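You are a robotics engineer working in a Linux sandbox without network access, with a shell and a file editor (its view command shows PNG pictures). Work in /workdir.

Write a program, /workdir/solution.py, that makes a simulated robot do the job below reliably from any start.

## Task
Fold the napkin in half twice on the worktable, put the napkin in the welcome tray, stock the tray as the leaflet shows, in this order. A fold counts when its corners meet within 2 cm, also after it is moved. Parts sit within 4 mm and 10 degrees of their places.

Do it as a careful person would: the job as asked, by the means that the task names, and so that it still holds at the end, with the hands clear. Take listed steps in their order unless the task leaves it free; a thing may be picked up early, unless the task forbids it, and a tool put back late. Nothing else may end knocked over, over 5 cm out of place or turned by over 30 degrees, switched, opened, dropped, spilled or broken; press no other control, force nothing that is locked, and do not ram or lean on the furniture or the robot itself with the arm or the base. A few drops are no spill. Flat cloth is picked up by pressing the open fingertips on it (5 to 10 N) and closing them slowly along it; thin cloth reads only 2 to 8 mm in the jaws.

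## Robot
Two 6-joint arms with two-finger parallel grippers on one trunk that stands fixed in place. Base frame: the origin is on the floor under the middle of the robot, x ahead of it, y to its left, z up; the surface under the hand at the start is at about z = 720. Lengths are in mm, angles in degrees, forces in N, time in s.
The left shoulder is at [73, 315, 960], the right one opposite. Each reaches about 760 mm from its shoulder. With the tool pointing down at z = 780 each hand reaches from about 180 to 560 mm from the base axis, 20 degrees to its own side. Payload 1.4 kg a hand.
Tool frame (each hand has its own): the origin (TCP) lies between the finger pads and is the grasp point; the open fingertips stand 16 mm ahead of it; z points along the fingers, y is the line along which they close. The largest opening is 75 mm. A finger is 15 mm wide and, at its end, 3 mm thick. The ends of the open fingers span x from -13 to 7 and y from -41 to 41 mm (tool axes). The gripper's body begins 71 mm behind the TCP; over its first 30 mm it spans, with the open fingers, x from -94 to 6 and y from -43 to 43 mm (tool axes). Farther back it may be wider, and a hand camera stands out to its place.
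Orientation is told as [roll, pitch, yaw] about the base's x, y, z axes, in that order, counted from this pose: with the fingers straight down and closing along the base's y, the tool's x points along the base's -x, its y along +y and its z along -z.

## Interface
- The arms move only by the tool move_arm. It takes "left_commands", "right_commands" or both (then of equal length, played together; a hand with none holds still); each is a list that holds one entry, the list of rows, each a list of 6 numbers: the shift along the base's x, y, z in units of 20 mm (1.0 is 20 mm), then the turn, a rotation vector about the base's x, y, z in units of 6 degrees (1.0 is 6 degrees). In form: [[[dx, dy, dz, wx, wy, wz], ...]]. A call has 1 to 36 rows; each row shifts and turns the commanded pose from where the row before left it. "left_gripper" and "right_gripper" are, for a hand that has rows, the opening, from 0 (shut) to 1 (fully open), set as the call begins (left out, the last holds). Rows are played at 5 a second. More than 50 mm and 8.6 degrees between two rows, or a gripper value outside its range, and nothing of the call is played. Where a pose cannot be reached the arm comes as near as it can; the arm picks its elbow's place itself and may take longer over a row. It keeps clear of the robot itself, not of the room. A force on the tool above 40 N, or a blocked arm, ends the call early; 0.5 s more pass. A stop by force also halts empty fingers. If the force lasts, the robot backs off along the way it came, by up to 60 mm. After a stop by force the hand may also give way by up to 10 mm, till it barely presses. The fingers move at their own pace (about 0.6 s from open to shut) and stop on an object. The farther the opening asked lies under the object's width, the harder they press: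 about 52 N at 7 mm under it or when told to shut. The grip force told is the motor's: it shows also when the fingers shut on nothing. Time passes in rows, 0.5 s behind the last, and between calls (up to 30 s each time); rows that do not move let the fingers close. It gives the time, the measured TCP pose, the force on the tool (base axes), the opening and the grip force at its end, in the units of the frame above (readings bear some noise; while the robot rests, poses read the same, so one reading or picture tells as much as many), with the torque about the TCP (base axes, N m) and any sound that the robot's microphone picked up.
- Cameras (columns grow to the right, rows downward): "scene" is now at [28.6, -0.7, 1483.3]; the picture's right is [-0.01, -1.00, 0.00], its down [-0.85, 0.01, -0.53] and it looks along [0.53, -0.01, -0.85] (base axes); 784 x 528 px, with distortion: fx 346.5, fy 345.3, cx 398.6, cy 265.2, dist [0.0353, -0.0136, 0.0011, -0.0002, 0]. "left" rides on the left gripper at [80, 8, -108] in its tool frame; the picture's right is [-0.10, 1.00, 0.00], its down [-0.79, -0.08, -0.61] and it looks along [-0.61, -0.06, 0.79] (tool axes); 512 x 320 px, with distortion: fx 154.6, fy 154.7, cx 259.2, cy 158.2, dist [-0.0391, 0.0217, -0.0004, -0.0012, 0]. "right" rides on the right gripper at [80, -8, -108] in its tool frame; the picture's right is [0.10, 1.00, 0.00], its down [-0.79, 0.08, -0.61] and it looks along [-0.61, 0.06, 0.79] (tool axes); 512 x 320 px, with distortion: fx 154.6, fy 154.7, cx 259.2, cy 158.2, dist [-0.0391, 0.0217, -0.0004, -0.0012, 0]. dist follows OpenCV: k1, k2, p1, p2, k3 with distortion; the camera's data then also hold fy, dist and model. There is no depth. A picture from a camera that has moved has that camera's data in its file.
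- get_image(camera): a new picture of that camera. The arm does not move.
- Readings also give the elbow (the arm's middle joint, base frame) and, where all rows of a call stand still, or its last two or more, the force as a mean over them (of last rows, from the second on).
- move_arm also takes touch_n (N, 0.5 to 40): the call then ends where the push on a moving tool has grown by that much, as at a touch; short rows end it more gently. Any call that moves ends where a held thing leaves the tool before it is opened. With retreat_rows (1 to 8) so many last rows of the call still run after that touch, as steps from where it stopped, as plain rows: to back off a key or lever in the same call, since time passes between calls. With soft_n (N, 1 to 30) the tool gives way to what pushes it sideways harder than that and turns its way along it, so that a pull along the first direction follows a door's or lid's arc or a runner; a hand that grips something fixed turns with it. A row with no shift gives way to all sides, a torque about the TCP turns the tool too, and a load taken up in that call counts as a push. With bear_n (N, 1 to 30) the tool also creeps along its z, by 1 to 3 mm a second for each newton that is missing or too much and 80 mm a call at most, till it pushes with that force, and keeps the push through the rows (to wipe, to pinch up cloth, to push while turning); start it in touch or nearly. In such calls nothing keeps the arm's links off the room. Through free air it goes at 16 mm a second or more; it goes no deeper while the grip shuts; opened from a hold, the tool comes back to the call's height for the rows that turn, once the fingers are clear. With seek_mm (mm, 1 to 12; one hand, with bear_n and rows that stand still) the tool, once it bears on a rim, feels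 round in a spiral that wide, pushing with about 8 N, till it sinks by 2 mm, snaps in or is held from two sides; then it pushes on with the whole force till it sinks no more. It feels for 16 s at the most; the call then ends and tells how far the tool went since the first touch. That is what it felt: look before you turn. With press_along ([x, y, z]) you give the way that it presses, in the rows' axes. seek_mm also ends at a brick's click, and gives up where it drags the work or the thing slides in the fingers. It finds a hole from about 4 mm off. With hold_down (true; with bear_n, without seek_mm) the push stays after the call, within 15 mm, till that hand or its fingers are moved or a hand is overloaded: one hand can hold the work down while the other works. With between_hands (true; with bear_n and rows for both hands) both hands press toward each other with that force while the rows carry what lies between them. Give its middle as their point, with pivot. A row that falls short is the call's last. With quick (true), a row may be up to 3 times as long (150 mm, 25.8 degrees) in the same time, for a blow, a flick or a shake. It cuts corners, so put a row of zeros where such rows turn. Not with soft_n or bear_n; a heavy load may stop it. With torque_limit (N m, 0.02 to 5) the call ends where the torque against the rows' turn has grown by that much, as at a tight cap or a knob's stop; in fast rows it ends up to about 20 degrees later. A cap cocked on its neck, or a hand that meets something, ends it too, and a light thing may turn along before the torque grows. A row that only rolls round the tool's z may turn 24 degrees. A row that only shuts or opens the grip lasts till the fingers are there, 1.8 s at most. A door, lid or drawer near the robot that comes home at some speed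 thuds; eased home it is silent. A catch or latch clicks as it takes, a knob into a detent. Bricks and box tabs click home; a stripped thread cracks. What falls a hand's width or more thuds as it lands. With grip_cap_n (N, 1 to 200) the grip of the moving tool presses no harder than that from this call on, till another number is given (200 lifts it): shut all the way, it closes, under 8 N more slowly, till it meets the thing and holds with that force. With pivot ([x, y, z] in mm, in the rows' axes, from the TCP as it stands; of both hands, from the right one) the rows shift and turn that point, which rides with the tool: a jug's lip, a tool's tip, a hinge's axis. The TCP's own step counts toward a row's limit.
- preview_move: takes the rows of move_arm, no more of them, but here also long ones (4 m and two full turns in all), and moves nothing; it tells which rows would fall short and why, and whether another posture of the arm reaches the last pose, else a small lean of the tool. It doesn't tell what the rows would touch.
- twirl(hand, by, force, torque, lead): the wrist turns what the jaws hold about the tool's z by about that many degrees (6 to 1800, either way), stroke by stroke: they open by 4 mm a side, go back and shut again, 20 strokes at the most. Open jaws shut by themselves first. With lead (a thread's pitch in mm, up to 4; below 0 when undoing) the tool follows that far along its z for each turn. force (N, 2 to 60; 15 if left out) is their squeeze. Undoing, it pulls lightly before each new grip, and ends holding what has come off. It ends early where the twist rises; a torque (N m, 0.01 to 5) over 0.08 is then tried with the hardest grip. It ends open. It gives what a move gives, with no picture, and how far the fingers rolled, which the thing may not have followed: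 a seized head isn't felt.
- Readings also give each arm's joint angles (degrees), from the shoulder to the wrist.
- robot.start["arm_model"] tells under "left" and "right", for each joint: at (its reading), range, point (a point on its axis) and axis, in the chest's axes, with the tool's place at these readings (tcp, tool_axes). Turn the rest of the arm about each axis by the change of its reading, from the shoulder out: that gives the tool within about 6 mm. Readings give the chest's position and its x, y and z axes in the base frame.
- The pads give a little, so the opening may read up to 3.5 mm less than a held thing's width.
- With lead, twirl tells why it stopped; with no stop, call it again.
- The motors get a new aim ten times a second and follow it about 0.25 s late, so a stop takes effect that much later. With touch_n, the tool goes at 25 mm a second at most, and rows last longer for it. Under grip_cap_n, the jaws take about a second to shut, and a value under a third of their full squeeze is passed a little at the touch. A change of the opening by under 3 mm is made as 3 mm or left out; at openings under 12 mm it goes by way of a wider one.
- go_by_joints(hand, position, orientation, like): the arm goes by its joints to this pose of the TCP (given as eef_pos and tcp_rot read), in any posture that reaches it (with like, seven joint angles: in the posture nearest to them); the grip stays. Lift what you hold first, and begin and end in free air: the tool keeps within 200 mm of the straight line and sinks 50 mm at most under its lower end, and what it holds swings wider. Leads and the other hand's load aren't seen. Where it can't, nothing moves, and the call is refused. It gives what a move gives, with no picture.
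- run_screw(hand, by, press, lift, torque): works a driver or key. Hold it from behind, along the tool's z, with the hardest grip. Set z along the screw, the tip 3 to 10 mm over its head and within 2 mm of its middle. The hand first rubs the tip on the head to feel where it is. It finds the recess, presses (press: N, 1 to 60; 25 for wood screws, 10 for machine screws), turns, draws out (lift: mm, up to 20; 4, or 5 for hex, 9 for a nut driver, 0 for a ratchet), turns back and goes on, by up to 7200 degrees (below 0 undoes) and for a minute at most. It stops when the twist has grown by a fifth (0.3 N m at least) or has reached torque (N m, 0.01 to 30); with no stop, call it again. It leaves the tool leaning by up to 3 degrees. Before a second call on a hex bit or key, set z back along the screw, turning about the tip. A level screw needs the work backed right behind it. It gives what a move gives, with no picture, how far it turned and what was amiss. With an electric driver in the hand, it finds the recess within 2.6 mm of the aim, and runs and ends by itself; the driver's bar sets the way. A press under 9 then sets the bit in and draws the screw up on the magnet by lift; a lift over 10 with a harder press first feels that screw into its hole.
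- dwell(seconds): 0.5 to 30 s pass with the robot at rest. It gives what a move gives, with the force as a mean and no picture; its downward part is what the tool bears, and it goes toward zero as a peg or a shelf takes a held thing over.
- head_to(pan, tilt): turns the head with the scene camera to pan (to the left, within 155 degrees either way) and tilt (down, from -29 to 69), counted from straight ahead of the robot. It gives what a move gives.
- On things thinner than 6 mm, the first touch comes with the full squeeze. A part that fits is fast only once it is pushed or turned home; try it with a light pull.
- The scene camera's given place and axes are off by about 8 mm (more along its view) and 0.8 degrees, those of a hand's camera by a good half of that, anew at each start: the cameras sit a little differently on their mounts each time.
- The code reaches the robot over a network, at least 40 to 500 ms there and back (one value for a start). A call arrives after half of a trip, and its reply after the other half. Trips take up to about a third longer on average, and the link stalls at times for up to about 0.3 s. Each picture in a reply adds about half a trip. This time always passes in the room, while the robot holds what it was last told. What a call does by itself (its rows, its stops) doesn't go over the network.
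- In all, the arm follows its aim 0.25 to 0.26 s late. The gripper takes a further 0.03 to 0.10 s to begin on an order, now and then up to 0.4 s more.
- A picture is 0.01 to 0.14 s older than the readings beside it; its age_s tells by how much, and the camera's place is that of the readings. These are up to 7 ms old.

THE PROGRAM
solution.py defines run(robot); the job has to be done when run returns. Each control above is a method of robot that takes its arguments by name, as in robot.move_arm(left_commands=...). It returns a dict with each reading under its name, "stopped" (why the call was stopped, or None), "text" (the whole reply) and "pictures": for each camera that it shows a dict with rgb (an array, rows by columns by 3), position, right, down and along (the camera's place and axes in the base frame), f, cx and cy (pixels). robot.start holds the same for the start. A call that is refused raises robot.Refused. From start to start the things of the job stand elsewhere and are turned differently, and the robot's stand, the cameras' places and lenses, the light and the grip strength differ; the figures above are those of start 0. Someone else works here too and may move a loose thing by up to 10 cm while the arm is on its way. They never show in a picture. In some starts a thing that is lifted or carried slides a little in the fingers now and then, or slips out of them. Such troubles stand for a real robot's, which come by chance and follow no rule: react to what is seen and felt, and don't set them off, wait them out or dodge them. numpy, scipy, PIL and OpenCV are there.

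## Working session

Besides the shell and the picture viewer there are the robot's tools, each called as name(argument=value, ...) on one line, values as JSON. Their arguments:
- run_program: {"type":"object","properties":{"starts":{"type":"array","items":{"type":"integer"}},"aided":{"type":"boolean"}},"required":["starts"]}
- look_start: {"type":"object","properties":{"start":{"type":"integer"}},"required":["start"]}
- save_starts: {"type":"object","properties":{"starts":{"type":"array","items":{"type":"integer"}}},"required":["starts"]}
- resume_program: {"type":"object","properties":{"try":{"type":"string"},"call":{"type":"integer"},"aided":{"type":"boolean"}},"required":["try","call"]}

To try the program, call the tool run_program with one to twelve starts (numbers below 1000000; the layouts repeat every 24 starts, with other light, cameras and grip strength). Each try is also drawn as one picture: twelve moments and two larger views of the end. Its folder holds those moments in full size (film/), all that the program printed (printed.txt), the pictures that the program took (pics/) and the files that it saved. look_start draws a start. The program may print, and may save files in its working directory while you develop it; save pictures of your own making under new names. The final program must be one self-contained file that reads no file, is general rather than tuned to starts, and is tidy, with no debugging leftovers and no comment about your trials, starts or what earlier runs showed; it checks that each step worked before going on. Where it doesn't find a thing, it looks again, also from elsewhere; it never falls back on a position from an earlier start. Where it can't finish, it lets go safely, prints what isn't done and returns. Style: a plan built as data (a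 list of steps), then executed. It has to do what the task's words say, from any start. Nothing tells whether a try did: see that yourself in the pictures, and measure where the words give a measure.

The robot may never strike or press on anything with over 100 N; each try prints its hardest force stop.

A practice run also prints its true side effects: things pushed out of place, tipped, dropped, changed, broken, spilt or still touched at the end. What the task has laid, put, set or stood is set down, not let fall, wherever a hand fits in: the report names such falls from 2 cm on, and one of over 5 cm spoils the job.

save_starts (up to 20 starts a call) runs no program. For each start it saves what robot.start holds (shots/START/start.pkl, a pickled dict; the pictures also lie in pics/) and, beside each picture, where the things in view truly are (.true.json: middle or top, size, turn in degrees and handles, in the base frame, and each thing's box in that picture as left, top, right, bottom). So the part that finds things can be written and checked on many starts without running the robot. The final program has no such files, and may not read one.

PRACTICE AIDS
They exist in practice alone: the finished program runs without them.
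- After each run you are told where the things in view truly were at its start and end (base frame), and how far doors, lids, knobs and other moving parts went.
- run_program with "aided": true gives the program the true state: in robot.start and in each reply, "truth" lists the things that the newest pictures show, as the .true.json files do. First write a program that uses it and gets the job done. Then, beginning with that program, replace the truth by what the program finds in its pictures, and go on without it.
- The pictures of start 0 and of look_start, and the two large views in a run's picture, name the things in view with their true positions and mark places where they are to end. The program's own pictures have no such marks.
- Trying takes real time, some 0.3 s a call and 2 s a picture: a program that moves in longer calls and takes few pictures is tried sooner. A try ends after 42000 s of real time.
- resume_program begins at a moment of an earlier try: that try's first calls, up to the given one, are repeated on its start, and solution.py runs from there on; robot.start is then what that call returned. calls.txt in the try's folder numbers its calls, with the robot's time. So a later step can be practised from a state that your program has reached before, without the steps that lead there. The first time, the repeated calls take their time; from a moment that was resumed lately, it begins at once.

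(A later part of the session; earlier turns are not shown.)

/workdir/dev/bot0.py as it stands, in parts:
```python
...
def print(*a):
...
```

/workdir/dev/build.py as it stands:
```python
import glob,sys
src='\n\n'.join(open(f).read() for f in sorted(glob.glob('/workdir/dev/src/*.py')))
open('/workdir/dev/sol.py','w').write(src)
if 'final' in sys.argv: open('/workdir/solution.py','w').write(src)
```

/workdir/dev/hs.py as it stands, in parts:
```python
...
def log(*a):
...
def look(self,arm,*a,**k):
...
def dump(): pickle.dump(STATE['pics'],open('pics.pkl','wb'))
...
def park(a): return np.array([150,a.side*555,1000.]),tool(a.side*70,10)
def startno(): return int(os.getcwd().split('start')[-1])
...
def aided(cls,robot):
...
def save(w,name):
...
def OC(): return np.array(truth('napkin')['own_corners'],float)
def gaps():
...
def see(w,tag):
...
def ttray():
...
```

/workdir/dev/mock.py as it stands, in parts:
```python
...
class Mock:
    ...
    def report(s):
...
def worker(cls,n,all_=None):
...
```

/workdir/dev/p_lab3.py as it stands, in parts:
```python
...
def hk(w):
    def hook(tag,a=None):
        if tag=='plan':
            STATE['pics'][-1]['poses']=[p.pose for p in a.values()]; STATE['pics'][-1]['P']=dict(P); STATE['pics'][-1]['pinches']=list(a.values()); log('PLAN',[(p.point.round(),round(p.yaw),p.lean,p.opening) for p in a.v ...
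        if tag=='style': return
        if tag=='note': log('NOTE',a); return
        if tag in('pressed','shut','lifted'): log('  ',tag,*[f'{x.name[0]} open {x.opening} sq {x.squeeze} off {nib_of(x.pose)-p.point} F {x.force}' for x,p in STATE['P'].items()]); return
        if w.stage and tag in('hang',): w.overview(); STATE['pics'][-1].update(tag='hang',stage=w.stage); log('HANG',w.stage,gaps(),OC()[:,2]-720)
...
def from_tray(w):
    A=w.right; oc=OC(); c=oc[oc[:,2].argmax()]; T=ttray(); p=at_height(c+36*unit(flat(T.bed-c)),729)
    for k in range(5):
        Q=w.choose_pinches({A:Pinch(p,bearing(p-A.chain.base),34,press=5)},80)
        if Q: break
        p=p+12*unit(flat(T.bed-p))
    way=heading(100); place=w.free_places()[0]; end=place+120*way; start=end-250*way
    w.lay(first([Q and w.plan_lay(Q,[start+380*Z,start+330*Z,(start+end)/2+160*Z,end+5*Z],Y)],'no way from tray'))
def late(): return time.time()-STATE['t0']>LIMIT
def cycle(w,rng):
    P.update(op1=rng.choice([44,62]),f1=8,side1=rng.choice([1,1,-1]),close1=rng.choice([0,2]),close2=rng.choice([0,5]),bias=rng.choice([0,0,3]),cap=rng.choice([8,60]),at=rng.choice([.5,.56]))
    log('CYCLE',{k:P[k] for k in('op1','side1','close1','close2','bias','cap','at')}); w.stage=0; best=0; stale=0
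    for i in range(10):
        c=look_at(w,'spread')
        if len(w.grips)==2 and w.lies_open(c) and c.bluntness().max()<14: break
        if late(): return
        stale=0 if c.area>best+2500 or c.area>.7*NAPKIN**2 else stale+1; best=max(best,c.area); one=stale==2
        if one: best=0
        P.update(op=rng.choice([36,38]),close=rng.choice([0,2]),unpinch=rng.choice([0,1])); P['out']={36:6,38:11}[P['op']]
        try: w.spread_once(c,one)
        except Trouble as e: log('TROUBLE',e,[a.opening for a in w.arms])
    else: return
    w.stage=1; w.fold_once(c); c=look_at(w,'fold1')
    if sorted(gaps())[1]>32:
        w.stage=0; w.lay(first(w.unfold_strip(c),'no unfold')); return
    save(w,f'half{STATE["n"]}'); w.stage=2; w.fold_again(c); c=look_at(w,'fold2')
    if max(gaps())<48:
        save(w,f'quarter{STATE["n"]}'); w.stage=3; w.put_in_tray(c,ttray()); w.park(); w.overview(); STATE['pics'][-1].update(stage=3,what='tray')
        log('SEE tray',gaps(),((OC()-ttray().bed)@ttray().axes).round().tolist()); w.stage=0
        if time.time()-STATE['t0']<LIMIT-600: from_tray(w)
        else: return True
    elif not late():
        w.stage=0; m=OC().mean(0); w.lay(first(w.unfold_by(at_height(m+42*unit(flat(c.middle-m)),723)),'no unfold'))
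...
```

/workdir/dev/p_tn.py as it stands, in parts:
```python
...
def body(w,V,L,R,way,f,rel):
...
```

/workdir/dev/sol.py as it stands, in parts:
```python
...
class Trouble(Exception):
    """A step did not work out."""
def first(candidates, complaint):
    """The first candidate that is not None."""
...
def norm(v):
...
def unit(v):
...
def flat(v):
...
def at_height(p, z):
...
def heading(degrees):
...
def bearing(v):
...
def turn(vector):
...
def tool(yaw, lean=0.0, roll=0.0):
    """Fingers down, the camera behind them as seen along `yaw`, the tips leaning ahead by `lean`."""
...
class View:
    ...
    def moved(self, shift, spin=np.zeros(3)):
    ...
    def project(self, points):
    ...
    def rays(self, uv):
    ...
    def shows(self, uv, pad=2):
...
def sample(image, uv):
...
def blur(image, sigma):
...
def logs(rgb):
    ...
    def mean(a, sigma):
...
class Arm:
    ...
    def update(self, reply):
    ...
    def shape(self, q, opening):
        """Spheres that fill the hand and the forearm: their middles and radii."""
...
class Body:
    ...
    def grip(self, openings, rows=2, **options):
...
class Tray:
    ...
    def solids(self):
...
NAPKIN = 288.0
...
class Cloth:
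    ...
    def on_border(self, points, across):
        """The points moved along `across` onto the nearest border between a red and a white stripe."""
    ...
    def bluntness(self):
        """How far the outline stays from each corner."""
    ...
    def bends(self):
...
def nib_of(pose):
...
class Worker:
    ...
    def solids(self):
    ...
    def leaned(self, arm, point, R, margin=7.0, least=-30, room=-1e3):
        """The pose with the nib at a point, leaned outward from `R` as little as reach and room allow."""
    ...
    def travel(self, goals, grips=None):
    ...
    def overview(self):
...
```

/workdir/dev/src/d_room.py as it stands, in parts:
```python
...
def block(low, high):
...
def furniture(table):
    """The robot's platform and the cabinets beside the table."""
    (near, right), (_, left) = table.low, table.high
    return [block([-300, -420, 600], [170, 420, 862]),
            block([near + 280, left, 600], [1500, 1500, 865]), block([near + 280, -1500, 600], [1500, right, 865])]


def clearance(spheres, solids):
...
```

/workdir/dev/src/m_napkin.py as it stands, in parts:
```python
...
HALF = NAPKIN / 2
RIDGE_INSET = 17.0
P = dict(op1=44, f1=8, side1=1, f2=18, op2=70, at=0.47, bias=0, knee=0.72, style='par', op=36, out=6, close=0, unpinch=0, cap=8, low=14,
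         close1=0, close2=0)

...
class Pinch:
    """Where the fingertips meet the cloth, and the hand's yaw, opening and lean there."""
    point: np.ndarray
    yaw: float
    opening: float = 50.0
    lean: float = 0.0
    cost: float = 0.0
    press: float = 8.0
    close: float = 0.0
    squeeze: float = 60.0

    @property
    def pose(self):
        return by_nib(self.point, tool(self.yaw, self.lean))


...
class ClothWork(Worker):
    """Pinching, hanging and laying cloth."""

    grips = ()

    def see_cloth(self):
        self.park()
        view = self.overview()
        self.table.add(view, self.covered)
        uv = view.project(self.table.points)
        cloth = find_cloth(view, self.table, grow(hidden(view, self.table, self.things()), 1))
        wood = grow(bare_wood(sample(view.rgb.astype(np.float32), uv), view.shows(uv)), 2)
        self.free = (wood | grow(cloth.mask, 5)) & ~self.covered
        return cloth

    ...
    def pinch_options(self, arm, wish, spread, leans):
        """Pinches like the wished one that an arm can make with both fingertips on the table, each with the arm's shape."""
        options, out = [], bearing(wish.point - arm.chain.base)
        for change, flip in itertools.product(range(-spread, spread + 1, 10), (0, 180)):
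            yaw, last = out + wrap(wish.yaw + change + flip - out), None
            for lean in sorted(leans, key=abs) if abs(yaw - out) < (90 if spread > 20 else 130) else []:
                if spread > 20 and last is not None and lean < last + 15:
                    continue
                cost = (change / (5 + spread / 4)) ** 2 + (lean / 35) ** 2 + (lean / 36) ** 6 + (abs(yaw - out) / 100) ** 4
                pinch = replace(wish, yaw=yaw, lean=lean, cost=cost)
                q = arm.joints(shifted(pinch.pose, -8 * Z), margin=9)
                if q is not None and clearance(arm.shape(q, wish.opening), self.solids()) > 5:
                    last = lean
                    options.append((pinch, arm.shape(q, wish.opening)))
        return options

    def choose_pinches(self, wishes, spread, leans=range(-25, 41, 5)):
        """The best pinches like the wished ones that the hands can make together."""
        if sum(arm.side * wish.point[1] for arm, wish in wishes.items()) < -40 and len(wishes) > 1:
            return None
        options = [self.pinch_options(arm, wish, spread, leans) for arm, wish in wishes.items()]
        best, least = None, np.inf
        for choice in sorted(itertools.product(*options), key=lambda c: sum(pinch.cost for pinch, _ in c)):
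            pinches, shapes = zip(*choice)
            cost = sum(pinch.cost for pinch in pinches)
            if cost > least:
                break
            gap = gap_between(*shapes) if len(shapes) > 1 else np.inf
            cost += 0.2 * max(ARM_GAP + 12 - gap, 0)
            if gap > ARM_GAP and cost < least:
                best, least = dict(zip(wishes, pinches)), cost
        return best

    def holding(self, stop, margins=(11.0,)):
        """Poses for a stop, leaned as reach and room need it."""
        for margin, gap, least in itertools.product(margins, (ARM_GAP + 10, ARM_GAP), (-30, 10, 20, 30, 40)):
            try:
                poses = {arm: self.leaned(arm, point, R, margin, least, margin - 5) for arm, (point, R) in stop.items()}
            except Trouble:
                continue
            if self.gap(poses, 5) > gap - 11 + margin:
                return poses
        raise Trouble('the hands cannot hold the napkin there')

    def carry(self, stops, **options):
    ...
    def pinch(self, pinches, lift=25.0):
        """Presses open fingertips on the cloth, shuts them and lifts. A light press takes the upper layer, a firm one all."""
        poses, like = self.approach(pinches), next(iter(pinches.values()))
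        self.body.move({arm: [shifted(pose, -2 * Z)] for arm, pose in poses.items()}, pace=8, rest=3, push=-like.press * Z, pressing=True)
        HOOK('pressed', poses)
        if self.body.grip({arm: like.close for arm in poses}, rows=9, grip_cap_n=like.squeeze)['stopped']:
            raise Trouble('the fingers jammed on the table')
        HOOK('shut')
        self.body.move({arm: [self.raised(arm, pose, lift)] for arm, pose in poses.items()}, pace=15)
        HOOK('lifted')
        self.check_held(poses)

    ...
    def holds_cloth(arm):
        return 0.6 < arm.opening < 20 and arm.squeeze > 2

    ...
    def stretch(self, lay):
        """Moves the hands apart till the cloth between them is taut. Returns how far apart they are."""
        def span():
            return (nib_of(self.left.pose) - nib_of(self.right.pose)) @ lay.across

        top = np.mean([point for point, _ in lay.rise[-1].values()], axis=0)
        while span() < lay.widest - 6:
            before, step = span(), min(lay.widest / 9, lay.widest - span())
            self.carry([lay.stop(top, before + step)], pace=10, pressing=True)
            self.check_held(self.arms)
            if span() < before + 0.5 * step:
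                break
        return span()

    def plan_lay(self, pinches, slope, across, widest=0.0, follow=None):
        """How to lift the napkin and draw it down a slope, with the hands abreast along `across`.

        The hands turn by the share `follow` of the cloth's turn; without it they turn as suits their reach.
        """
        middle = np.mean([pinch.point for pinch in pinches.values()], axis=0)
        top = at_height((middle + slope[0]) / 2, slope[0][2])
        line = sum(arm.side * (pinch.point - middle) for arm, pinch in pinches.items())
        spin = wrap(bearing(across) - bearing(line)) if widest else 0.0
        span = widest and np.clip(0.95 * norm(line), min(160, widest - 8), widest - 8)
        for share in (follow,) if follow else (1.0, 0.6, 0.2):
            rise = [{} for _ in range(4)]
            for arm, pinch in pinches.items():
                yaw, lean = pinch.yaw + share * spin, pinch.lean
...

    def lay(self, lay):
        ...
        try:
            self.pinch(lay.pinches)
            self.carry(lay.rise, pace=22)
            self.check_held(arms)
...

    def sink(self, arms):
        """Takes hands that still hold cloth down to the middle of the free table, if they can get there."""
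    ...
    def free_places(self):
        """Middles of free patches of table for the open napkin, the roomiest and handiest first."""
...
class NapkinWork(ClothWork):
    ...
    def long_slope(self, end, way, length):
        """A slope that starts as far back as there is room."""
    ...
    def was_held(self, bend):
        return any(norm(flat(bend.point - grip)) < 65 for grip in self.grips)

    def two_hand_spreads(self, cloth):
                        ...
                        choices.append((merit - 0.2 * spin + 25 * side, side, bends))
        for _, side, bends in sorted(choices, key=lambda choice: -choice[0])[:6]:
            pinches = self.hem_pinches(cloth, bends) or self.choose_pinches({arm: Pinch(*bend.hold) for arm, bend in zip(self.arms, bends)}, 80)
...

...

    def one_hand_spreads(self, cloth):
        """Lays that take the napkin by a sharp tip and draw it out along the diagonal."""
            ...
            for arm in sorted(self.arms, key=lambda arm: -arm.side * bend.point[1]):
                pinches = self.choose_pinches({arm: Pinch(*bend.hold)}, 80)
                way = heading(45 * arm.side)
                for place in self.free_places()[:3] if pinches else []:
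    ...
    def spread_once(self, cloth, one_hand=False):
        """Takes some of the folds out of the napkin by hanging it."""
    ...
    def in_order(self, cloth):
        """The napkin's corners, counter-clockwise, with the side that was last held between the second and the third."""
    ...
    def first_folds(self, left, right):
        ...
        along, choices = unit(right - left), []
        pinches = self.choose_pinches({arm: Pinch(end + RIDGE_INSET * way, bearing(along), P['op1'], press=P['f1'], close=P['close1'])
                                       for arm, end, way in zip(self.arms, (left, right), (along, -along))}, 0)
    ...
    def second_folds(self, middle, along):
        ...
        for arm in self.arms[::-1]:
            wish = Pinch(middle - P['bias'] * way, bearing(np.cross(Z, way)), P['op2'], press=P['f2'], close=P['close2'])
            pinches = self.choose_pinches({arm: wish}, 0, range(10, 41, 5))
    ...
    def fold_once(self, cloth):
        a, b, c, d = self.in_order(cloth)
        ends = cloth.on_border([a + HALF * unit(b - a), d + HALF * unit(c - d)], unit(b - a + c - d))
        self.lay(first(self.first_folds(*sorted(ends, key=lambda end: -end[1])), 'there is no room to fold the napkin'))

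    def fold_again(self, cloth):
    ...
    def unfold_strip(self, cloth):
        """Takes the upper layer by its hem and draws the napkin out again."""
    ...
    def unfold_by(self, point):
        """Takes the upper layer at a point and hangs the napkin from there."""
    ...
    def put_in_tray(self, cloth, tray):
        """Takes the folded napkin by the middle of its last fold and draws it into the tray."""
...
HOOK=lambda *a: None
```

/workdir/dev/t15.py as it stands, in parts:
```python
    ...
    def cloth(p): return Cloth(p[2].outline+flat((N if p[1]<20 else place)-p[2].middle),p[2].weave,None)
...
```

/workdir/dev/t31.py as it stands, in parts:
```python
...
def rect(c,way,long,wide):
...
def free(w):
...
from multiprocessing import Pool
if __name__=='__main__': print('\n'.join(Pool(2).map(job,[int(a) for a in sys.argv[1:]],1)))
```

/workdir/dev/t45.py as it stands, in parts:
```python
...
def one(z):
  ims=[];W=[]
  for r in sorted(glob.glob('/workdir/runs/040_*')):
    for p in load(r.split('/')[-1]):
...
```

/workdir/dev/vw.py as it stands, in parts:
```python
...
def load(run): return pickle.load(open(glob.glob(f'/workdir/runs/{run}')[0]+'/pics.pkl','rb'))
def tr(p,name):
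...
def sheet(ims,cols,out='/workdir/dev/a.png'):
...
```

View /workdir/dev/a.png

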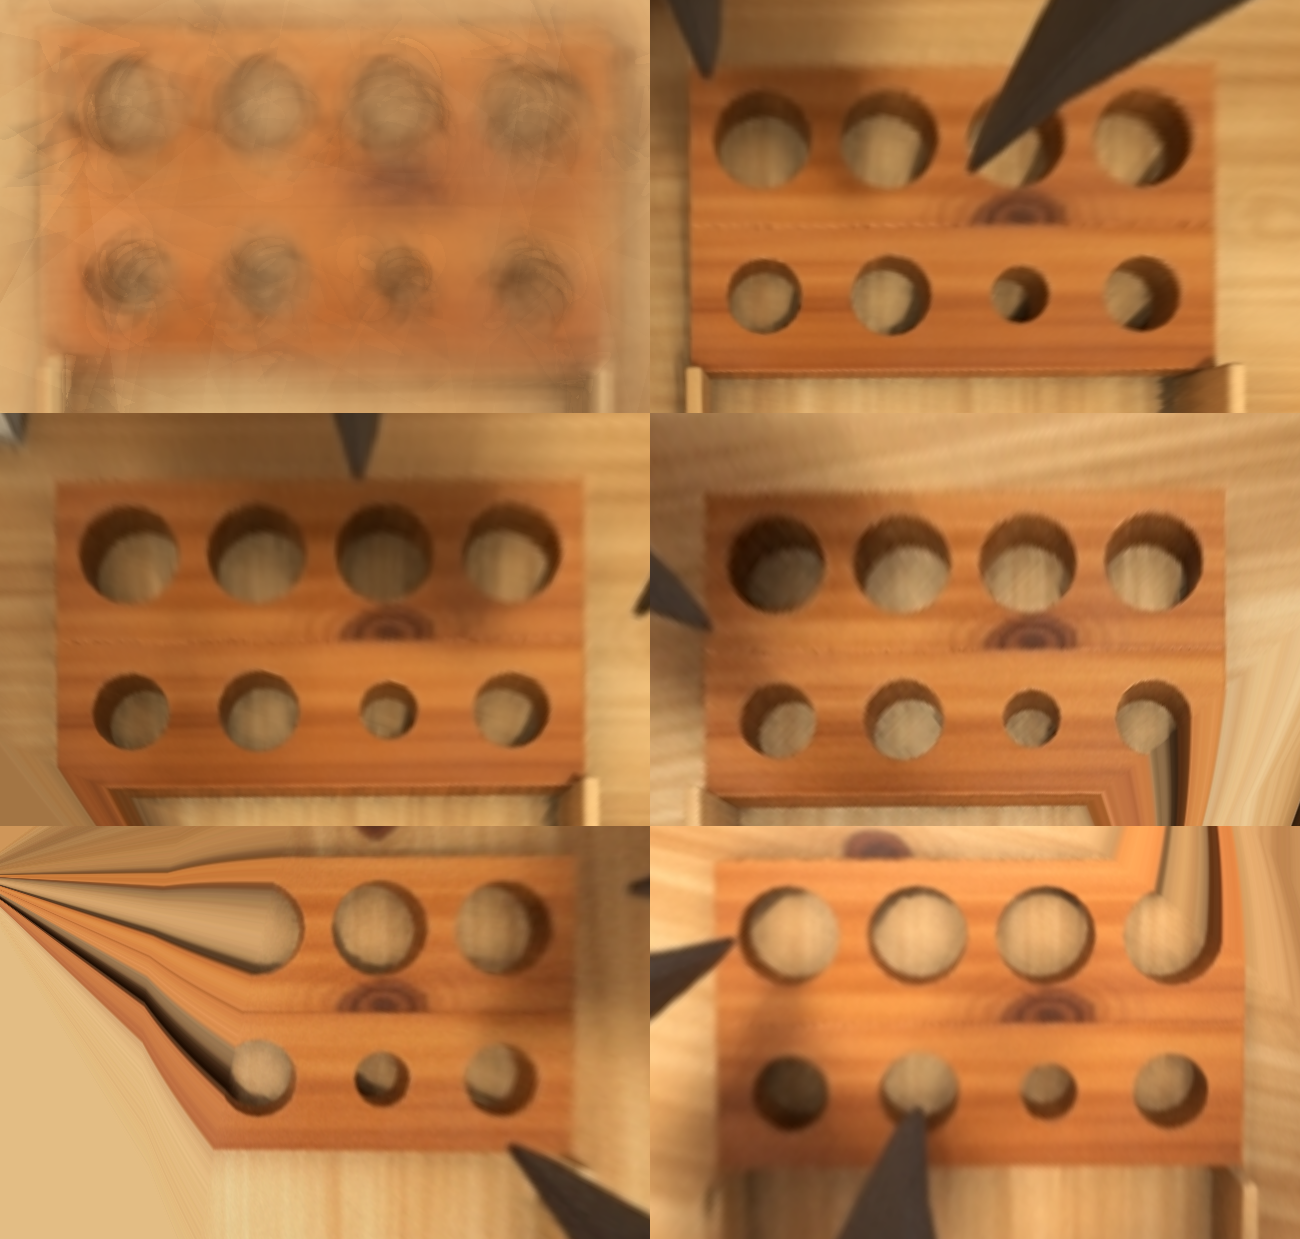

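```bash
cd /workdir/dev; cat > t46.py <<'E'
from vw import *
np.set_printoptions(precision=2,suppress=True,linewidth=200)
# bundle fit of the rack: shared holes + z, tray pose per run
V=[]
for k,r in enumerate(sorted(glob.glob('/workdir/runs/040_*'))):
    for p in load(r.split('/')[-1]):
      if p.get('about')=='tray' and p['fit']>.62: t=tr(p,'welcome tray'); V.append((k,p['view'],np.array(t['centre']),t['yaw']))
H=np.array([[x,y,r] for y,rs in((145,(21.2,)*4),(78,(16,17.2,12.2,16))) for x,r in zip((-82.5,-27.5,27.5,82.5),rs)]); z=737
a=np.radians(np.arange(0,360,10)); N=np.c_[np.cos(a),np.sin(a),0*a]
pose=np.zeros((12,3)); dv=np.zeros((len(V),3))
def pts(H,z,c,yaw,d,off=0):
    P=np.c_[H[:,:2],np.zeros(8)][:,None]+(H[:,2,None,None]+off)*N; return at_height(c,z)+flat(d)+P@turn(np.radians(yaw+d[2])*Z).T
for it,rng in enumerate((6,5,3,2,1.5)):
    obs=[]
    for i,(k,v,c,yaw) in enumerate(V):
        L=logs(v.rgb); v=v.moved(dv[i]); offs=np.arange(-rng,rng+.01,.25)
        U=np.array([v.project(pts(H,z,c,yaw,pose[k],o)) for o in offs]).reshape(len(offs),-1,2)
        f=sample(v.rgb.astype('f4'),U); g=np.gradient(blur(f[...,0]-f[...,2],.01),axis=0); g=cv2.GaussianBlur(g,(1,0),sigmaX=.01,sigmaY=2)
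        j=g.argmax(0); col=np.arange(U.shape[1]); uv=U[j,col]; ok=(j>0)&(j<len(offs)-1)&(g[j,col]>1.5)&v.shows(uv)&(np.ptp(f,axis=-1).min(0)>14)
        obs.append((uv,ok))
    def un(x): return x[:24].reshape(8,3),x[24],x[25:61].reshape(12,3),x[61:].reshape(-1,3)
    R=[v.rays(uv) for (k,v,c,yaw),(uv,ok) in zip(V,obs)]
    def res(x):
        H,z,pose,dv=un(x); out=[]
        for i,((k,v,c,yaw),(uv,ok)) in enumerate(zip(V,obs)):
            o=v.p+dv[i]; P=o+R[i]*((z-o[2])/R[i][:,2:]); Q=((P-c-flat(pose[k]))@turn(np.radians(yaw+pose[k][2])*Z))[:,:2].reshape(8,-1,2)
            out.append(((np.linalg.norm(Q-H[:,None,:2],axis=-1)-H[:,2:]).ravel()*ok)/.5)
        return np.r_[np.concatenate(out),(pose/[.3,.3,.15]).ravel(),dv.ravel()/.5]
    s=least_squares(res,np.r_[H.ravel(),z,pose.ravel(),dv.ravel()],loss='soft_l1',max_nfev=8); H,z,pose,dv=un(s.x)
    r=res(s.x)[:288*len(V)]; print(it,z,np.median(abs(r[r!=0]))*.5)
print(H); print(pose.std(0),dv.std(0),dv.mean(0),len(V))
E
time python t46.py
cat > t47.py <<'E'
from vw import *
ims={}
for r in sorted(glob.glob('/workdir/runs/040_*')):
  for p in load(r.split('/')[-1]):
    a=p.get('about')
    if not a or a in('survey','tray'): continue
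    T=[t for t in p['truth'] if t['name']==a and 'centre' in t]
    if not T: continue
    t=min(T,key=lambda t:norm(np.array(t['centre'])-p['pose'][0])); v=p['view']; c=np.array(t['centre'])
    if t['tilt']<45: continue
    print(r[-3:],a,t['centre'],t['yaw'],t['tilt'],t['foot_top_z'],round(p['fit'],2))
    s=np.arange(-70,70,.5) ; x,y=np.meshgrid(-s,-s,indexing='ij')
    im=cv2.remap(v.rgb,*v.project(c+np.stack([x,y,0*x],-1)).astype('f4').transpose(2,0,1),cv2.INTER_CUBIC)
    cv2.putText(im,f"{r[-3:]} y{t['yaw']:.0f} t{t['tilt']}",(2,11),0,.4,(0,60,0),1); cv2.circle(im,(140,140),2,(0,0,255),-1)
    ims.setdefault(a.split()[-1],[]).append(cv2.resize(im,(215,215),interpolation=cv2.INTER_AREA))
sheet([i for k in sorted(ims) for i in ims[k][:7]][:28],7)
E
python t47.py | cut -c1-100 | head -50
```

```text
0 736.2813473735627 0.5125023344294508
1 736.1172942791502 0.304369281124778
2 737.6174419158993 0.23537445333128737
3 737.4500046313849 0.24402960100067617
4 737.2397414457442 0.24234021212908274
[[-81.   144.65  21.07]
 [-26.61 144.69  21.1 ]
 [ 27.88 144.83  21.03]
 [ 82.37 144.83  21.13]
 [-80.49  77.32  16.11]
 [-26.01  77.35  17.15]
 [ 29.39  77.43  12.12]
 [ 81.86  77.44  16.07]]
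[0.5  1.1  0.29] [0.78 1.96 1.09] [-0.04 -1.39  0.09] 27
192 cranberry jam jar [661.0, 262.0, 740.0] -86.0 90 [717.0, 763.0] 0.89
192 apricot jam jar [267.0, 301.0, 740.0] 87.0 90 [717.0, 763.0] 0.87
192 wooden heart [410.0, 481.0, 730.0] 179.0 99 [714.0, 745.0] 0.86
193 cranberry jam jar [654.0, 196.0, 740.0] 95.0 90 [711.0, 769.0] 0.93
193 schnapps flask [609.0, 392.0, 740.0] 180.0 90 [713.0, 767.0] 0.92
195 apricot jam jar [351.0, 200.0, 740.0] 1.0 90 [711.0, 769.0] 0.88
195 cranberry jam jar [652.0, 255.0, 740.0] 93.0 90 [717.0, 763.0] 0.89
195 wooden heart [280.0, 363.0, 730.0] 129.0 99 [714.0, 745.0] 0.83
195 schnapps flask [494.0, 492.0, 740.0] -1.0 90 [717.0, 763.0] 0.87
196 apricot jam jar [316.0, 316.0, 740.0] -93.0 90 [713.0, 767.0] 0.86
196 pewter cup [560.0, 358.0, 736.0] -4.0 86 [710.0, 762.0] 0.76
196 pewter cup [647.0, 361.0, 736.0] 178.0 86 [712.0, 761.0] 0.82
197 apricot jam jar [258.0, 251.0, 739.0] 107.0 93 [714.0, 763.0] 0.85
197 little honey jar [644.0, 383.0, 740.0] -89.0 90 [717.0, 763.0] 0.82
197 pewter cup [398.0, 463.0, 736.0] -8.0 86 [710.0, 763.0] 0.75
197 wooden heart [311.0, 468.0, 730.0] 8.0 99 [714.0, 745.0] 0.74
197 schnapps flask [541.0, 495.0, 740.0] 1.0 90 [717.0, 763.0] 0.86
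202 pewter cup [712.0, 300.0, 736.0] -105.0 86 [712.0, 761.0] 0.79
202 souvenir cow bell [314.0, 311.0, 736.0] -90.0 90 [714.0, 757.0] 0.82
202 wooden heart [353.0, 429.0, 730.0] -170.0 99 [714.0, 745.0] 0.84
202 schnapps flask [624.0, 436.0, 740.0] 179.0 90 [717.0, 763.0] 0.84
206 pewter cup [518.0, 502.0, 736.0] 0.0 86 [712.0, 760.0] 0.83
206 schnapps flask [561.0, 532.0, 740.0] -4.0 90 [717.0, 763.0] 0.84
208 schnapps flask [539.0, 496.0, 740.0] 2.0 90 [713.0, 767.0] 0.84
210 schnapps flask [398.0, 492.0, 740.0] 4.0 90 [717.0, 763.0] 0.68
214 little honey jar [313.0, 330.0, 739.0] -91.0 93 [714.0, 763.0] 0.85
214 schnapps flask [611.0, 434.0, 740.0] 1.0 90 [711.0, 768.0] 0.29
215 cranberry jam jar [659.0, 256.0, 740.0] 86.0 90 [717.0, 763.0] 0.86
215 souvenir cow bell [458.0, 421.0, 736.0] -5.0 90 [717.0, 755.0] 0.82
real	0m8.391s
user	0m14.038s
sys	0m0.164s
```

View /workdir/dev/a.png

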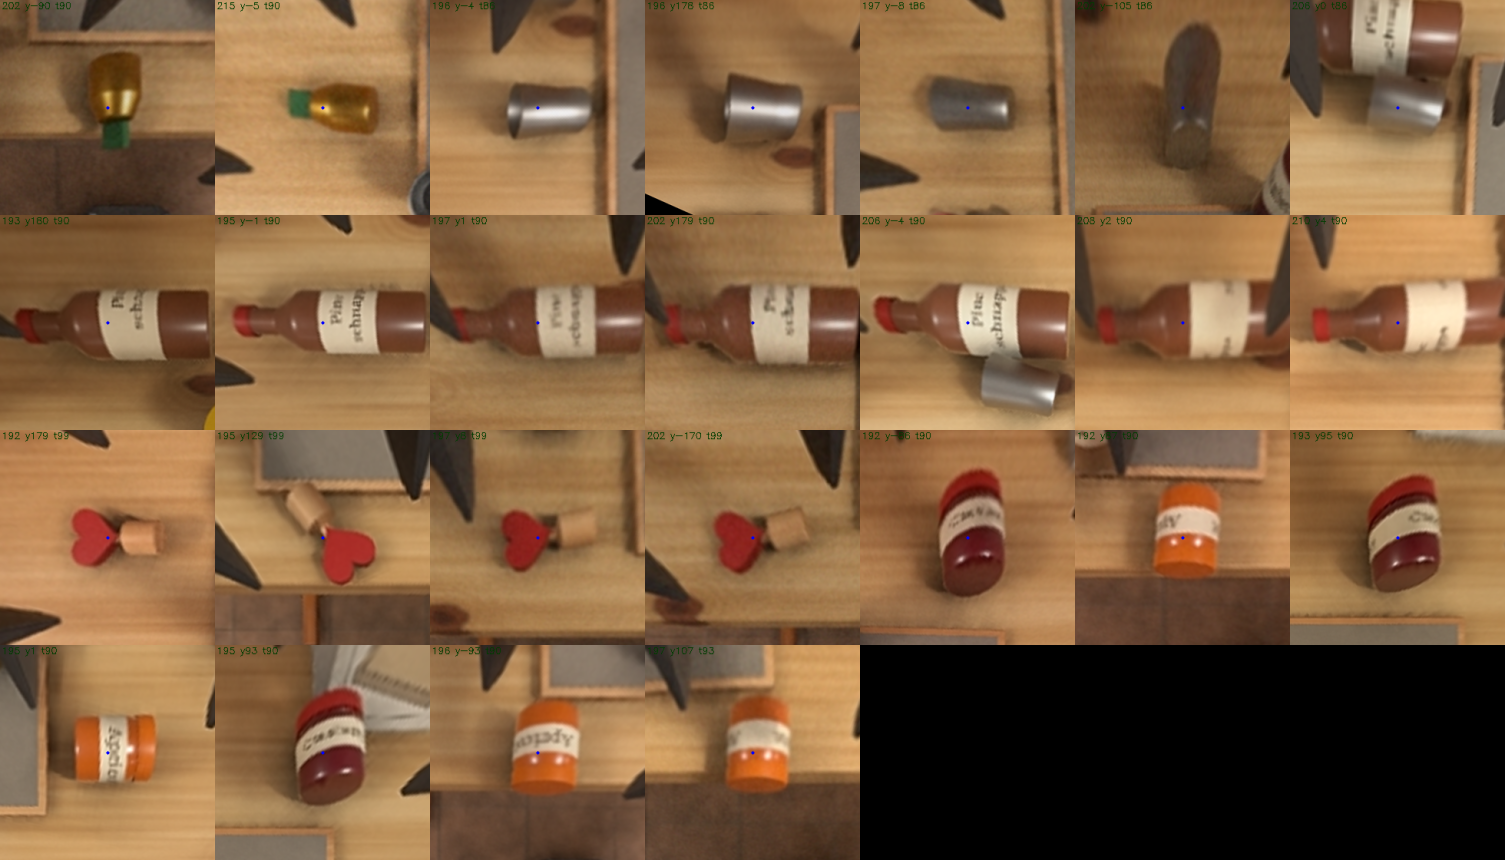

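```bash
cd /workdir/dev
mkdir -p src_old5; cp src/*.py src_old5/; python - <<'E'
import re
p='src/m_napkin.py'; s=open(p).read()
s=s.replace("""P = dict(op1=44, f1=8, side1=1, f2=18, op2=70, at=0.47, bias=0, knee=0.72, style='par', op=36, out=6, close=0, unpinch=0, cap=8, low=14,
         close1=0, close2=0)""","""P = dict(op1=44, f1=8, side1=1, f2=18, op2=70, at=0.5, bias=0, knee=0.72, inset=45, depth=30, cap=8, low=14, roll=0)""")
s=s.replace("    close: float = 0.0\n","")
s=s.replace("""        if self.body.grip({arm: like.close for arm in poses}, rows=9, grip_cap_n=like.squeeze)['stopped']:
            raise Trouble('the fingers jammed on the table')
""","""        for _ in range(2):
            if not self.body.grip({arm: 0 for arm in poses}, rows=9, grip_cap_n=like.squeeze)['stopped']:
                break
""")
s=s.replace(", close=P['close1'])",")").replace(", close=P['close2'])",")")
s=re.sub(r"    def unpinch\(.*?\n\n","",s,flags=re.S)
s=re.sub(r"            if P\['unpinch'\].*\n.*\n","",s)
s=s.replace("""                if q is not None and clearance(arm.shape(q, wish.opening), self.solids()) > 5:
""","""                if q is not None and clearance(arm.shape(q, wish.opening), self.solids()) > 5 and self.can_rise(arm, pinch.pose):
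""")
s=s.replace("""    def choose_pinches(self""","""    def can_rise(self, arm, pose):
        try:
            return all(self.leaned(arm, nib_of(pose) + by * Z, pose[1], 7.0) for by in (70, 170))
        except Trouble:
            return False

    def choose_pinches(self""")
s=s.replace("""    grips = ()

""","""    grips = ()
    failures = ()

""",1)
s=s.replace("""        except Trouble:
            self.sink([arm for arm in arms if self.holds_cloth(arm)])
            raise
""","""            self.failures = ()
        except Trouble:
            self.failures += (lay.pinches,)
            self.sink([arm for arm in arms if self.holds_cloth(arm)])
            raise
""")
s=s.replace("""        middle = np.mean([pinch.point for pinch in pinches.values()], axis=0)
        top =""","""        middle = np.mean([pinch.point for pinch in pinches.values()], axis=0)
        top =""")
a=s.index("        for _, side, bends in sorted(choices, key=lambda choice: -choice[0])[:6]:"); b=s.index("    def one_hand_spreads")
s=s[:a]+'''        for _, side, bends in sorted(choices, key=lambda choice: -choice[0])[:8]:
            ways = [({arm: Pinch(*bend.hold) for arm, bend in zip(self.arms, bends)}, 80, NAPKIN - 8, None)]
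            if P['inset'] and cloth.area > 0.62 * NAPKIN ** 2 and norm(bends[0].point - bends[1].point) > 225:
                ways.insert(0, (self.hem_sweeps(cloth, bends), 20, NAPKIN + 14 - 2 * P['inset'], 1.0))
            for wishes, spread, widest, follow in ways:
                pinches = self.is_new(wishes) and self.choose_pinches(wishes, spread)
                for place in self.free_places()[:3] if pinches else []:
                    lay = self.plan_lay(pinches, self.long_slope(place + side * (HALF - 8) * X, side * X, NAPKIN - 14), Y, widest, follow)
                    yield lay and (replace(lay, roll=np.radians(P['roll']) * side * Y) if follow else lay)

    def hem_sweeps(self, cloth, bends):
        """Pinches that take a hem by its edge and leave the corners alone."""
        wishes = {}
        for arm, bend, other in zip(self.arms, bends, bends[::-1]):
            along = unit(other.point - bend.point)
            inward = np.cross(Z, along) * np.sign(np.cross(Z, along) @ (cloth.middle - bend.point))
            d = cloth.outline - bend.point - P['inset'] * along
            edge = cloth.outline[(np.abs(d @ along) + 0.1 * np.abs(d @ inward)).argmin()]
            wishes[arm] = Pinch(edge + (P['depth'] - 23) * inward, bearing(along), 46)
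        return wishes

    def is_new(self, wishes):
        """Whether these pinches differ from those that have failed since the napkin last moved."""
        return not any(failed.keys() == wishes.keys() and all(norm(failed[arm].point - wish.point) < 12 for arm, wish in wishes.items())
                       for failed in self.failures)

'''+s[b:]
s=s.replace("""                pinches = self.choose_pinches({arm: Pinch(*bend.hold)}, 80)
""","""                wishes = {arm: Pinch(*bend.hold)}
                pinches = self.is_new(wishes) and self.choose_pinches(wishes, 80)
""")
s=s.replace("any(norm(flat(bend.point - grip)) < 65 for","any(norm(flat(bend.point - grip)) < 80 for")
s=s.replace("self.carry(lay.rise, pace=22)","self.carry(lay.rise, pace=28)").replace("min(lay.widest / 9, lay.widest - span())","min(lay.widest / 8, lay.widest - span())")
s=s.replace("0.6 < arm.opening < 20 and arm.squeeze > 2","0.6 < arm.opening < 24 and arm.squeeze > 1")
s=s.replace("""        ends = cloth.on_border([a + HALF * unit(b - a), d + HALF * unit(c - d)], unit(b - a + c - d))
""","""        ends = cloth.on_border([a + HALF * unit(b - a), d + HALF * unit(c - d)], unit(b - a + c - d))
        HOOK('ends', ends)
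""")
open(p,'w').write(s)
p='src/d_room.py'; s=open(p).read(); s=s.replace("block([-300, -420, 600], [170, 420, 862])","block([-300, -430, 600], [186, 430, 872])"); open(p,'w').write(s)
E
cat > p_lab4.py <<'E'
import sys; sys.path.insert(0,'/workdir/dev')
from hs import *
import random
def hk(w):
    def hook(tag,a=None):
        if tag=='plan':
            STATE['pics'][-1].update(poses=[p.pose for p in a.values()],P=dict(P),pinches=list(a.values())); log('PLAN',[(p.point.round(),round(p.yaw),p.lean,p.opening) for p in a.values()]); STATE['P']=a; return
        if tag=='note': log('NOTE',a); return
        if tag=='ends': STATE['pics'][-1]['ends']=a; return
        if tag in('pressed','lifted'): log('  ',tag,*[f'{x.name[0]} open {x.opening} sq {x.squeeze} off {nib_of(x.pose)-p.point} F {x.force}' for x,p in STATE['P'].items()]); return
        if w.stage and tag in('hang',): w.overview(); STATE['pics'][-1].update(tag='hang',stage=w.stage); log('HANG',w.stage,gaps(),OC()[:,2]-720)
    sol.HOOK=hook
def look_at(w,tag):
    c=see(w,tag); STATE['pics'][-1].update(stage=w.stage,what=tag,grips=list(w.grips)); return c
def closeups(w,tag):
    m=OC().mean(0); A=w.left if tag=='packet' and m[1]>-60 else w.right; out=bearing(m-A.chain.base)
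    for d in (-55,55):
        try:
            w.travel({A:w.leaned(A,at_height(m+15*heading(out+d),775),tool(out+d),6.0,room=8.0)},{A:75}); w.look(A); STATE['pics'][-1]['about']=tag
        except Trouble as e: log('closeup',e)
def from_tray(w):
    A=w.right; oc=OC(); c=oc[oc[:,2].argmax()]; T=ttray(); p=at_height(c+36*unit(flat(T.bed-c)),729)
    for k in range(5):
        Q=w.choose_pinches({A:Pinch(p,bearing(p-A.chain.base),34,press=5)},80)
        if Q: break
        p=p+12*unit(flat(T.bed-p))
    way=heading(100); place=w.free_places()[0]; end=place+120*way; start=end-250*way
    w.lay(first([Q and w.plan_lay(Q,[start+380*Z,start+330*Z,(start+end)/2+160*Z,end+5*Z],Y)],'no way from tray'))
def late(): return time.time()-STATE['t0']>LIMIT
def ready(w,c):
    a,b,cc,d=w.in_order(c)
    return c.area>.86*NAPKIN**2 and abs(norm(a-d)-NAPKIN)<12 and min(norm(b-a),norm(cc-d))>NAPKIN-34 and abs(unit(b-a+cc-d)[0])>.85 and c.bluntness().max()<20
def cycle(w,rng):
    P.update(side1=rng.choice([1,1,-1]))
    log('CYCLE',P); w.stage=0; best=0; stale=0
    for i in range(10):
        c=look_at(w,'spread')
        if len(w.grips)==2 and ready(w,c): break
        if late(): return
        stale=0 if c.area>best+2500 or c.area>.7*NAPKIN**2 else stale+1; best=max(best,c.area); one=stale==3
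        if one: best=0
        try: w.spread_once(c,one)
        except Trouble as e: log('TROUBLE',e,[a.opening for a in w.arms])
    else: return
    save(w,f'flat{STATE["n"]}'); w.stage=1; w.fold_once(c); c=look_at(w,'fold1')
    if sorted(gaps())[1]>27:
        if late(): return
        w.stage=0; w.lay(first(w.unfold_strip(c),'no unfold')); return
    save(w,f'half{STATE["n"]}'); w.stage=2; w.fold_again(c); c=look_at(w,'fold2'); closeups(w,'packet')
    save(w,f'quarter{STATE["n"]}')
    if max(gaps())<27:
        w.stage=3; w.put_in_tray(c,ttray()); w.park(); w.overview(); STATE['pics'][-1].update(stage=3,what='tray')
        log('SEE tray',gaps(),((OC()-ttray().bed)@ttray().axes).round().tolist()); w.stage=0; closeups(w,'intray')
        if time.time()-STATE['t0']<LIMIT-700: from_tray(w)
        else: return True
    elif time.time()-STATE['t0']<LIMIT-500:
        w.stage=0; m=OC().mean(0); w.lay(first(w.unfold_by(at_height(m+42*unit(flat(c.middle-m)),723)),'no unfold'))
    else: return True
LIMIT=2200
@guarded
def run(robot):
    w=aided(NapkinWork,robot); hk(w); n=startno(); rng=random.Random(n); k=n//24%6
    P.update(inset=[45,45,32,32,20,55][k],roll=[0,-20,0,-20,0,0][k])
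    while not late():
        try:
            if cycle(w,rng): break
        except Trouble as e: log('TROUBLE',e,traceback.format_exc().split('\n')[-6:-3])
        dump()
E
cat > t48.py <<'E'
from t31 import *
def job(n):
    o=f'{n}'
    for inset,roll,held in((45,0,1),(55,-20,-1),(32,-20,1)):
        w,m=worker(NapkinWork,n); P.update(inset=inset,roll=roll); free(w); w.park(); c=w.free_places()[0]; cl=rect(c,heading(3*(-1)**n),280,280)
        w.grips=[c+held*140*X+s*110*Y for s in(1,-1)]; L=[]; _l=w.lay; w.lay=lambda l:(L.append(l),_l(l)); t=time.time()
        try: w.spread_once(cl); o+=f' | {[(p.point[:2].round().tolist(),round(p.yaw),p.lean,p.opening) for p in L[-1].pinches.values()]} {time.time()-t:.0f}s '+(m.report() if m.gap<20 or m.room<3 or m.short else '')
        except Trouble as e: o+=f' | TROUBLE {e}'
    return o.replace(', ',' ').replace('.0','')
if __name__=='__main__': print('\n'.join(Pool(2).map(job,[int(a) for a in sys.argv[1:]],1)))
E
python build.py; time python t48.py 0 2 14 7 | cut -c1-700; python t31.py 0 2 14 7 | cut -c1-300
```

```text
0 | [([561 -74] -42 35 50) ([308 -87] 48 15 50)] 1s  | [([548 179] 48 0 50) ([561 -74] -32 20 50)] 1s  | [([561 -74] -42 35 50) ([308 -87] 48 15 50)] 1s 
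2 | [([611 -44] -42 40 50) ([358 -57] 48 15 50)] 1s  | [([598 209] 48 20 50) ([611 -44] -12 35 50)] 0s  | [([611 -44] -42 40 50) ([358 -57] 48 15 50)] 1s 
14 | [([511 -104] -42 30 50) ([258 -117] 68 15 50)] 1s gap 69  room 3 (right cam vs 0@[-57.   0. 736.] nib [ 249. -126.  710.] in ['spread_once' 'lay' 'pinch' 'move']) j3 35 short 0 t 41 | [([506 107] -87 20 46) ([515 -63] 93 25 46)] 1s  | [([511 -104] -42 30 50) ([258 -117] 68 15 50)] 1s gap 69  room 3 (right cam vs 0@[-57.   0. 736.] nib [ 249. -126.  710.] in ['spread_once' 'lay' 'pinch' 'move']) j3 35 short 0 t 41
7 | [([358 -43] -48 15 50) ([611 -56] 52 30 50)] 1s  | [([358 -43] -48 15 50) ([611 -56] 52 30 50)] 1s  | [([358 -43] -48 15 50) ([611 -56] 52 30 50)] 1s 
0 c [428.  46.] | w3 [('l' 5) ('r' 5)] [410.  20.] 0s  | w-87 [('r' 10)] [410.  15.] 0s  | ('drag' -104 1.0 20 -6) [-4.  4. 20.] 0s
2 c [478.  76.] | w3 [('l' 5) ('r' 5)] [420.  20.] 0s  | w-87 [('r' 10)] [421.  29.] 0s  | ('drag' -22 1.0 20 56) [ 64.  18. -15.] 0s
14 c [378.  16.] | w3 [('l' 5) ('r' 5)] [400.   0.] 0s  | w-87 [('r' 10)] [400.  -5.] 0s  | ('drag' -102 1.0 20 -5) [-2. 23. 17.] 0s
7 c [ 478. -176.] | w-3 [('l' 20) ('r' 0)] [ 420. -140.] 1s  | w-93 [('r' 10)] [ 429. -131.] 0s  | ('drag' -81 1.0 20 12) [15. 24. -7.] 0s
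real	0m10.299s
user	0m17.644s
sys	0m0.769s
```

```bash
cd /workdir/dev; python - <<'E'
p='src/m_napkin.py'; s=open(p).read()
a=s.index("        for _, side, bends in sorted(choices, key=lambda choice: -choice[0])[:8]:"); b=s.index("    def hem_sweeps")
s=s[:a]+'''        ways = [(merit, side, {arm: Pinch(*bend.hold) for arm, bend in zip(self.arms, bends)}, 80, NAPKIN - 8, None) for merit, side, bends in choices]
        ways += [(merit + 60, side, self.hem_sweeps(cloth, bends), 20, NAPKIN + 14 - 2 * P['inset'], 1.0) for merit, side, bends in choices
                 if P['inset'] and cloth.area > 0.62 * NAPKIN ** 2 and norm(bends[0].point - bends[1].point) > 225]
        for _, side, wishes, spread, widest, follow in sorted(ways, key=lambda way: -way[0])[:14]:
            pinches = self.is_new(wishes) and self.choose_pinches(wishes, spread)
            for place, share in itertools.product(self.free_places()[:3], {follow, None}) if pinches else []:
                lay = self.plan_lay(pinches, self.long_slope(place + side * (HALF - 8) * X, side * X, NAPKIN - 14), Y, widest, share)
                yield lay and (replace(lay, roll=np.radians(P['roll']) * side * Y) if follow else lay)

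'''+s[b:]
s=s.replace("{follow, None}","(follow, None) if follow else (None,)")
open(p,'w').write(s)
E
python build.py; time python t48.py 0 2 14 7 3 5 | cut -c1-500
```

```text
0 | [([290 133] -87 15 46) ([300 -55] 93 20 46)] 1s  | [([556 137] -87 15 46) ([565 -33] -87 -20 46)] 1s  | [([290 147] -87 10 46) ([301 -69] 93 10 46)] 1s 
2 | [([340 163] -87 20 46) ([350 -25] 93 15 46)] 1s  | [([598 209] 48 20 50) ([611 -44] -12 35 50)] 1s  | [([593 -51] -7 40 46) ([377 -62] 13 35 46)] 1s 
14 | [([240 105] -87 20 46) ([250 -85] 93 15 46)] 1s gap 44  room 1 (left finger vs 0@[-57.   0. 736.] nib [231. 114. 710.] in ['spread_once' 'lay' 'pinch' 'move']) j3 39 short 0 t 41 | [([506 107] -87 20 46) ([515 -63] 93 25 46)] 1s  | [([240 117] -87 10 46) ([251 -99] 93 10 46)] 1s gap 43  room 2 (left finger vs 0@[-57.   0. 736.] nib [231. 125. 711.] in ['spread_once' 'lay' 'pinch' 'move']) j3 41 short 0 t 41
7 | [([391 -38] -163 -25 46) ([579 -48] -3 30 46)] 1s gap 9 ['fore' 'fore' array([ 273.  -67. 1067.]) 'approach:1216' 'travel:1057' 'go_over:1070' 'follow:671'] room 26  j3 31 short 0 t 46 | TROUBLE the left hand cannot reach [401. 121. 790.] | [([377 -38] -3 35 46) ([593 -49] -3 30 46)] 1s 
3 | [([300 101] -93 15 46) ([290 -87] 87 20 46)] 1s  | [([565 77] -93 25 46) ([556 -91] 87 25 46)] 0s  | [([301 115] -93 10 46) ([290 -101] 87 10 46)] 1s 
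5 | [([300 135] -93 15 46) ([290 -53] 87 20 46)] 1s  | [([565 111] -93 20 46) ([556 -59] 87 25 46)] 1s  | [([301 149] -93 10 46) ([290 -67] 87 10 46)] 1s 
real	0m15.589s
user	0m27.745s
sys	0m1.126s
```

```bash
cd /workdir; cp dev/p_lab4.py solution.py; cp dev/sol.py dev/sol_058.py
```

```text
(no output)
```

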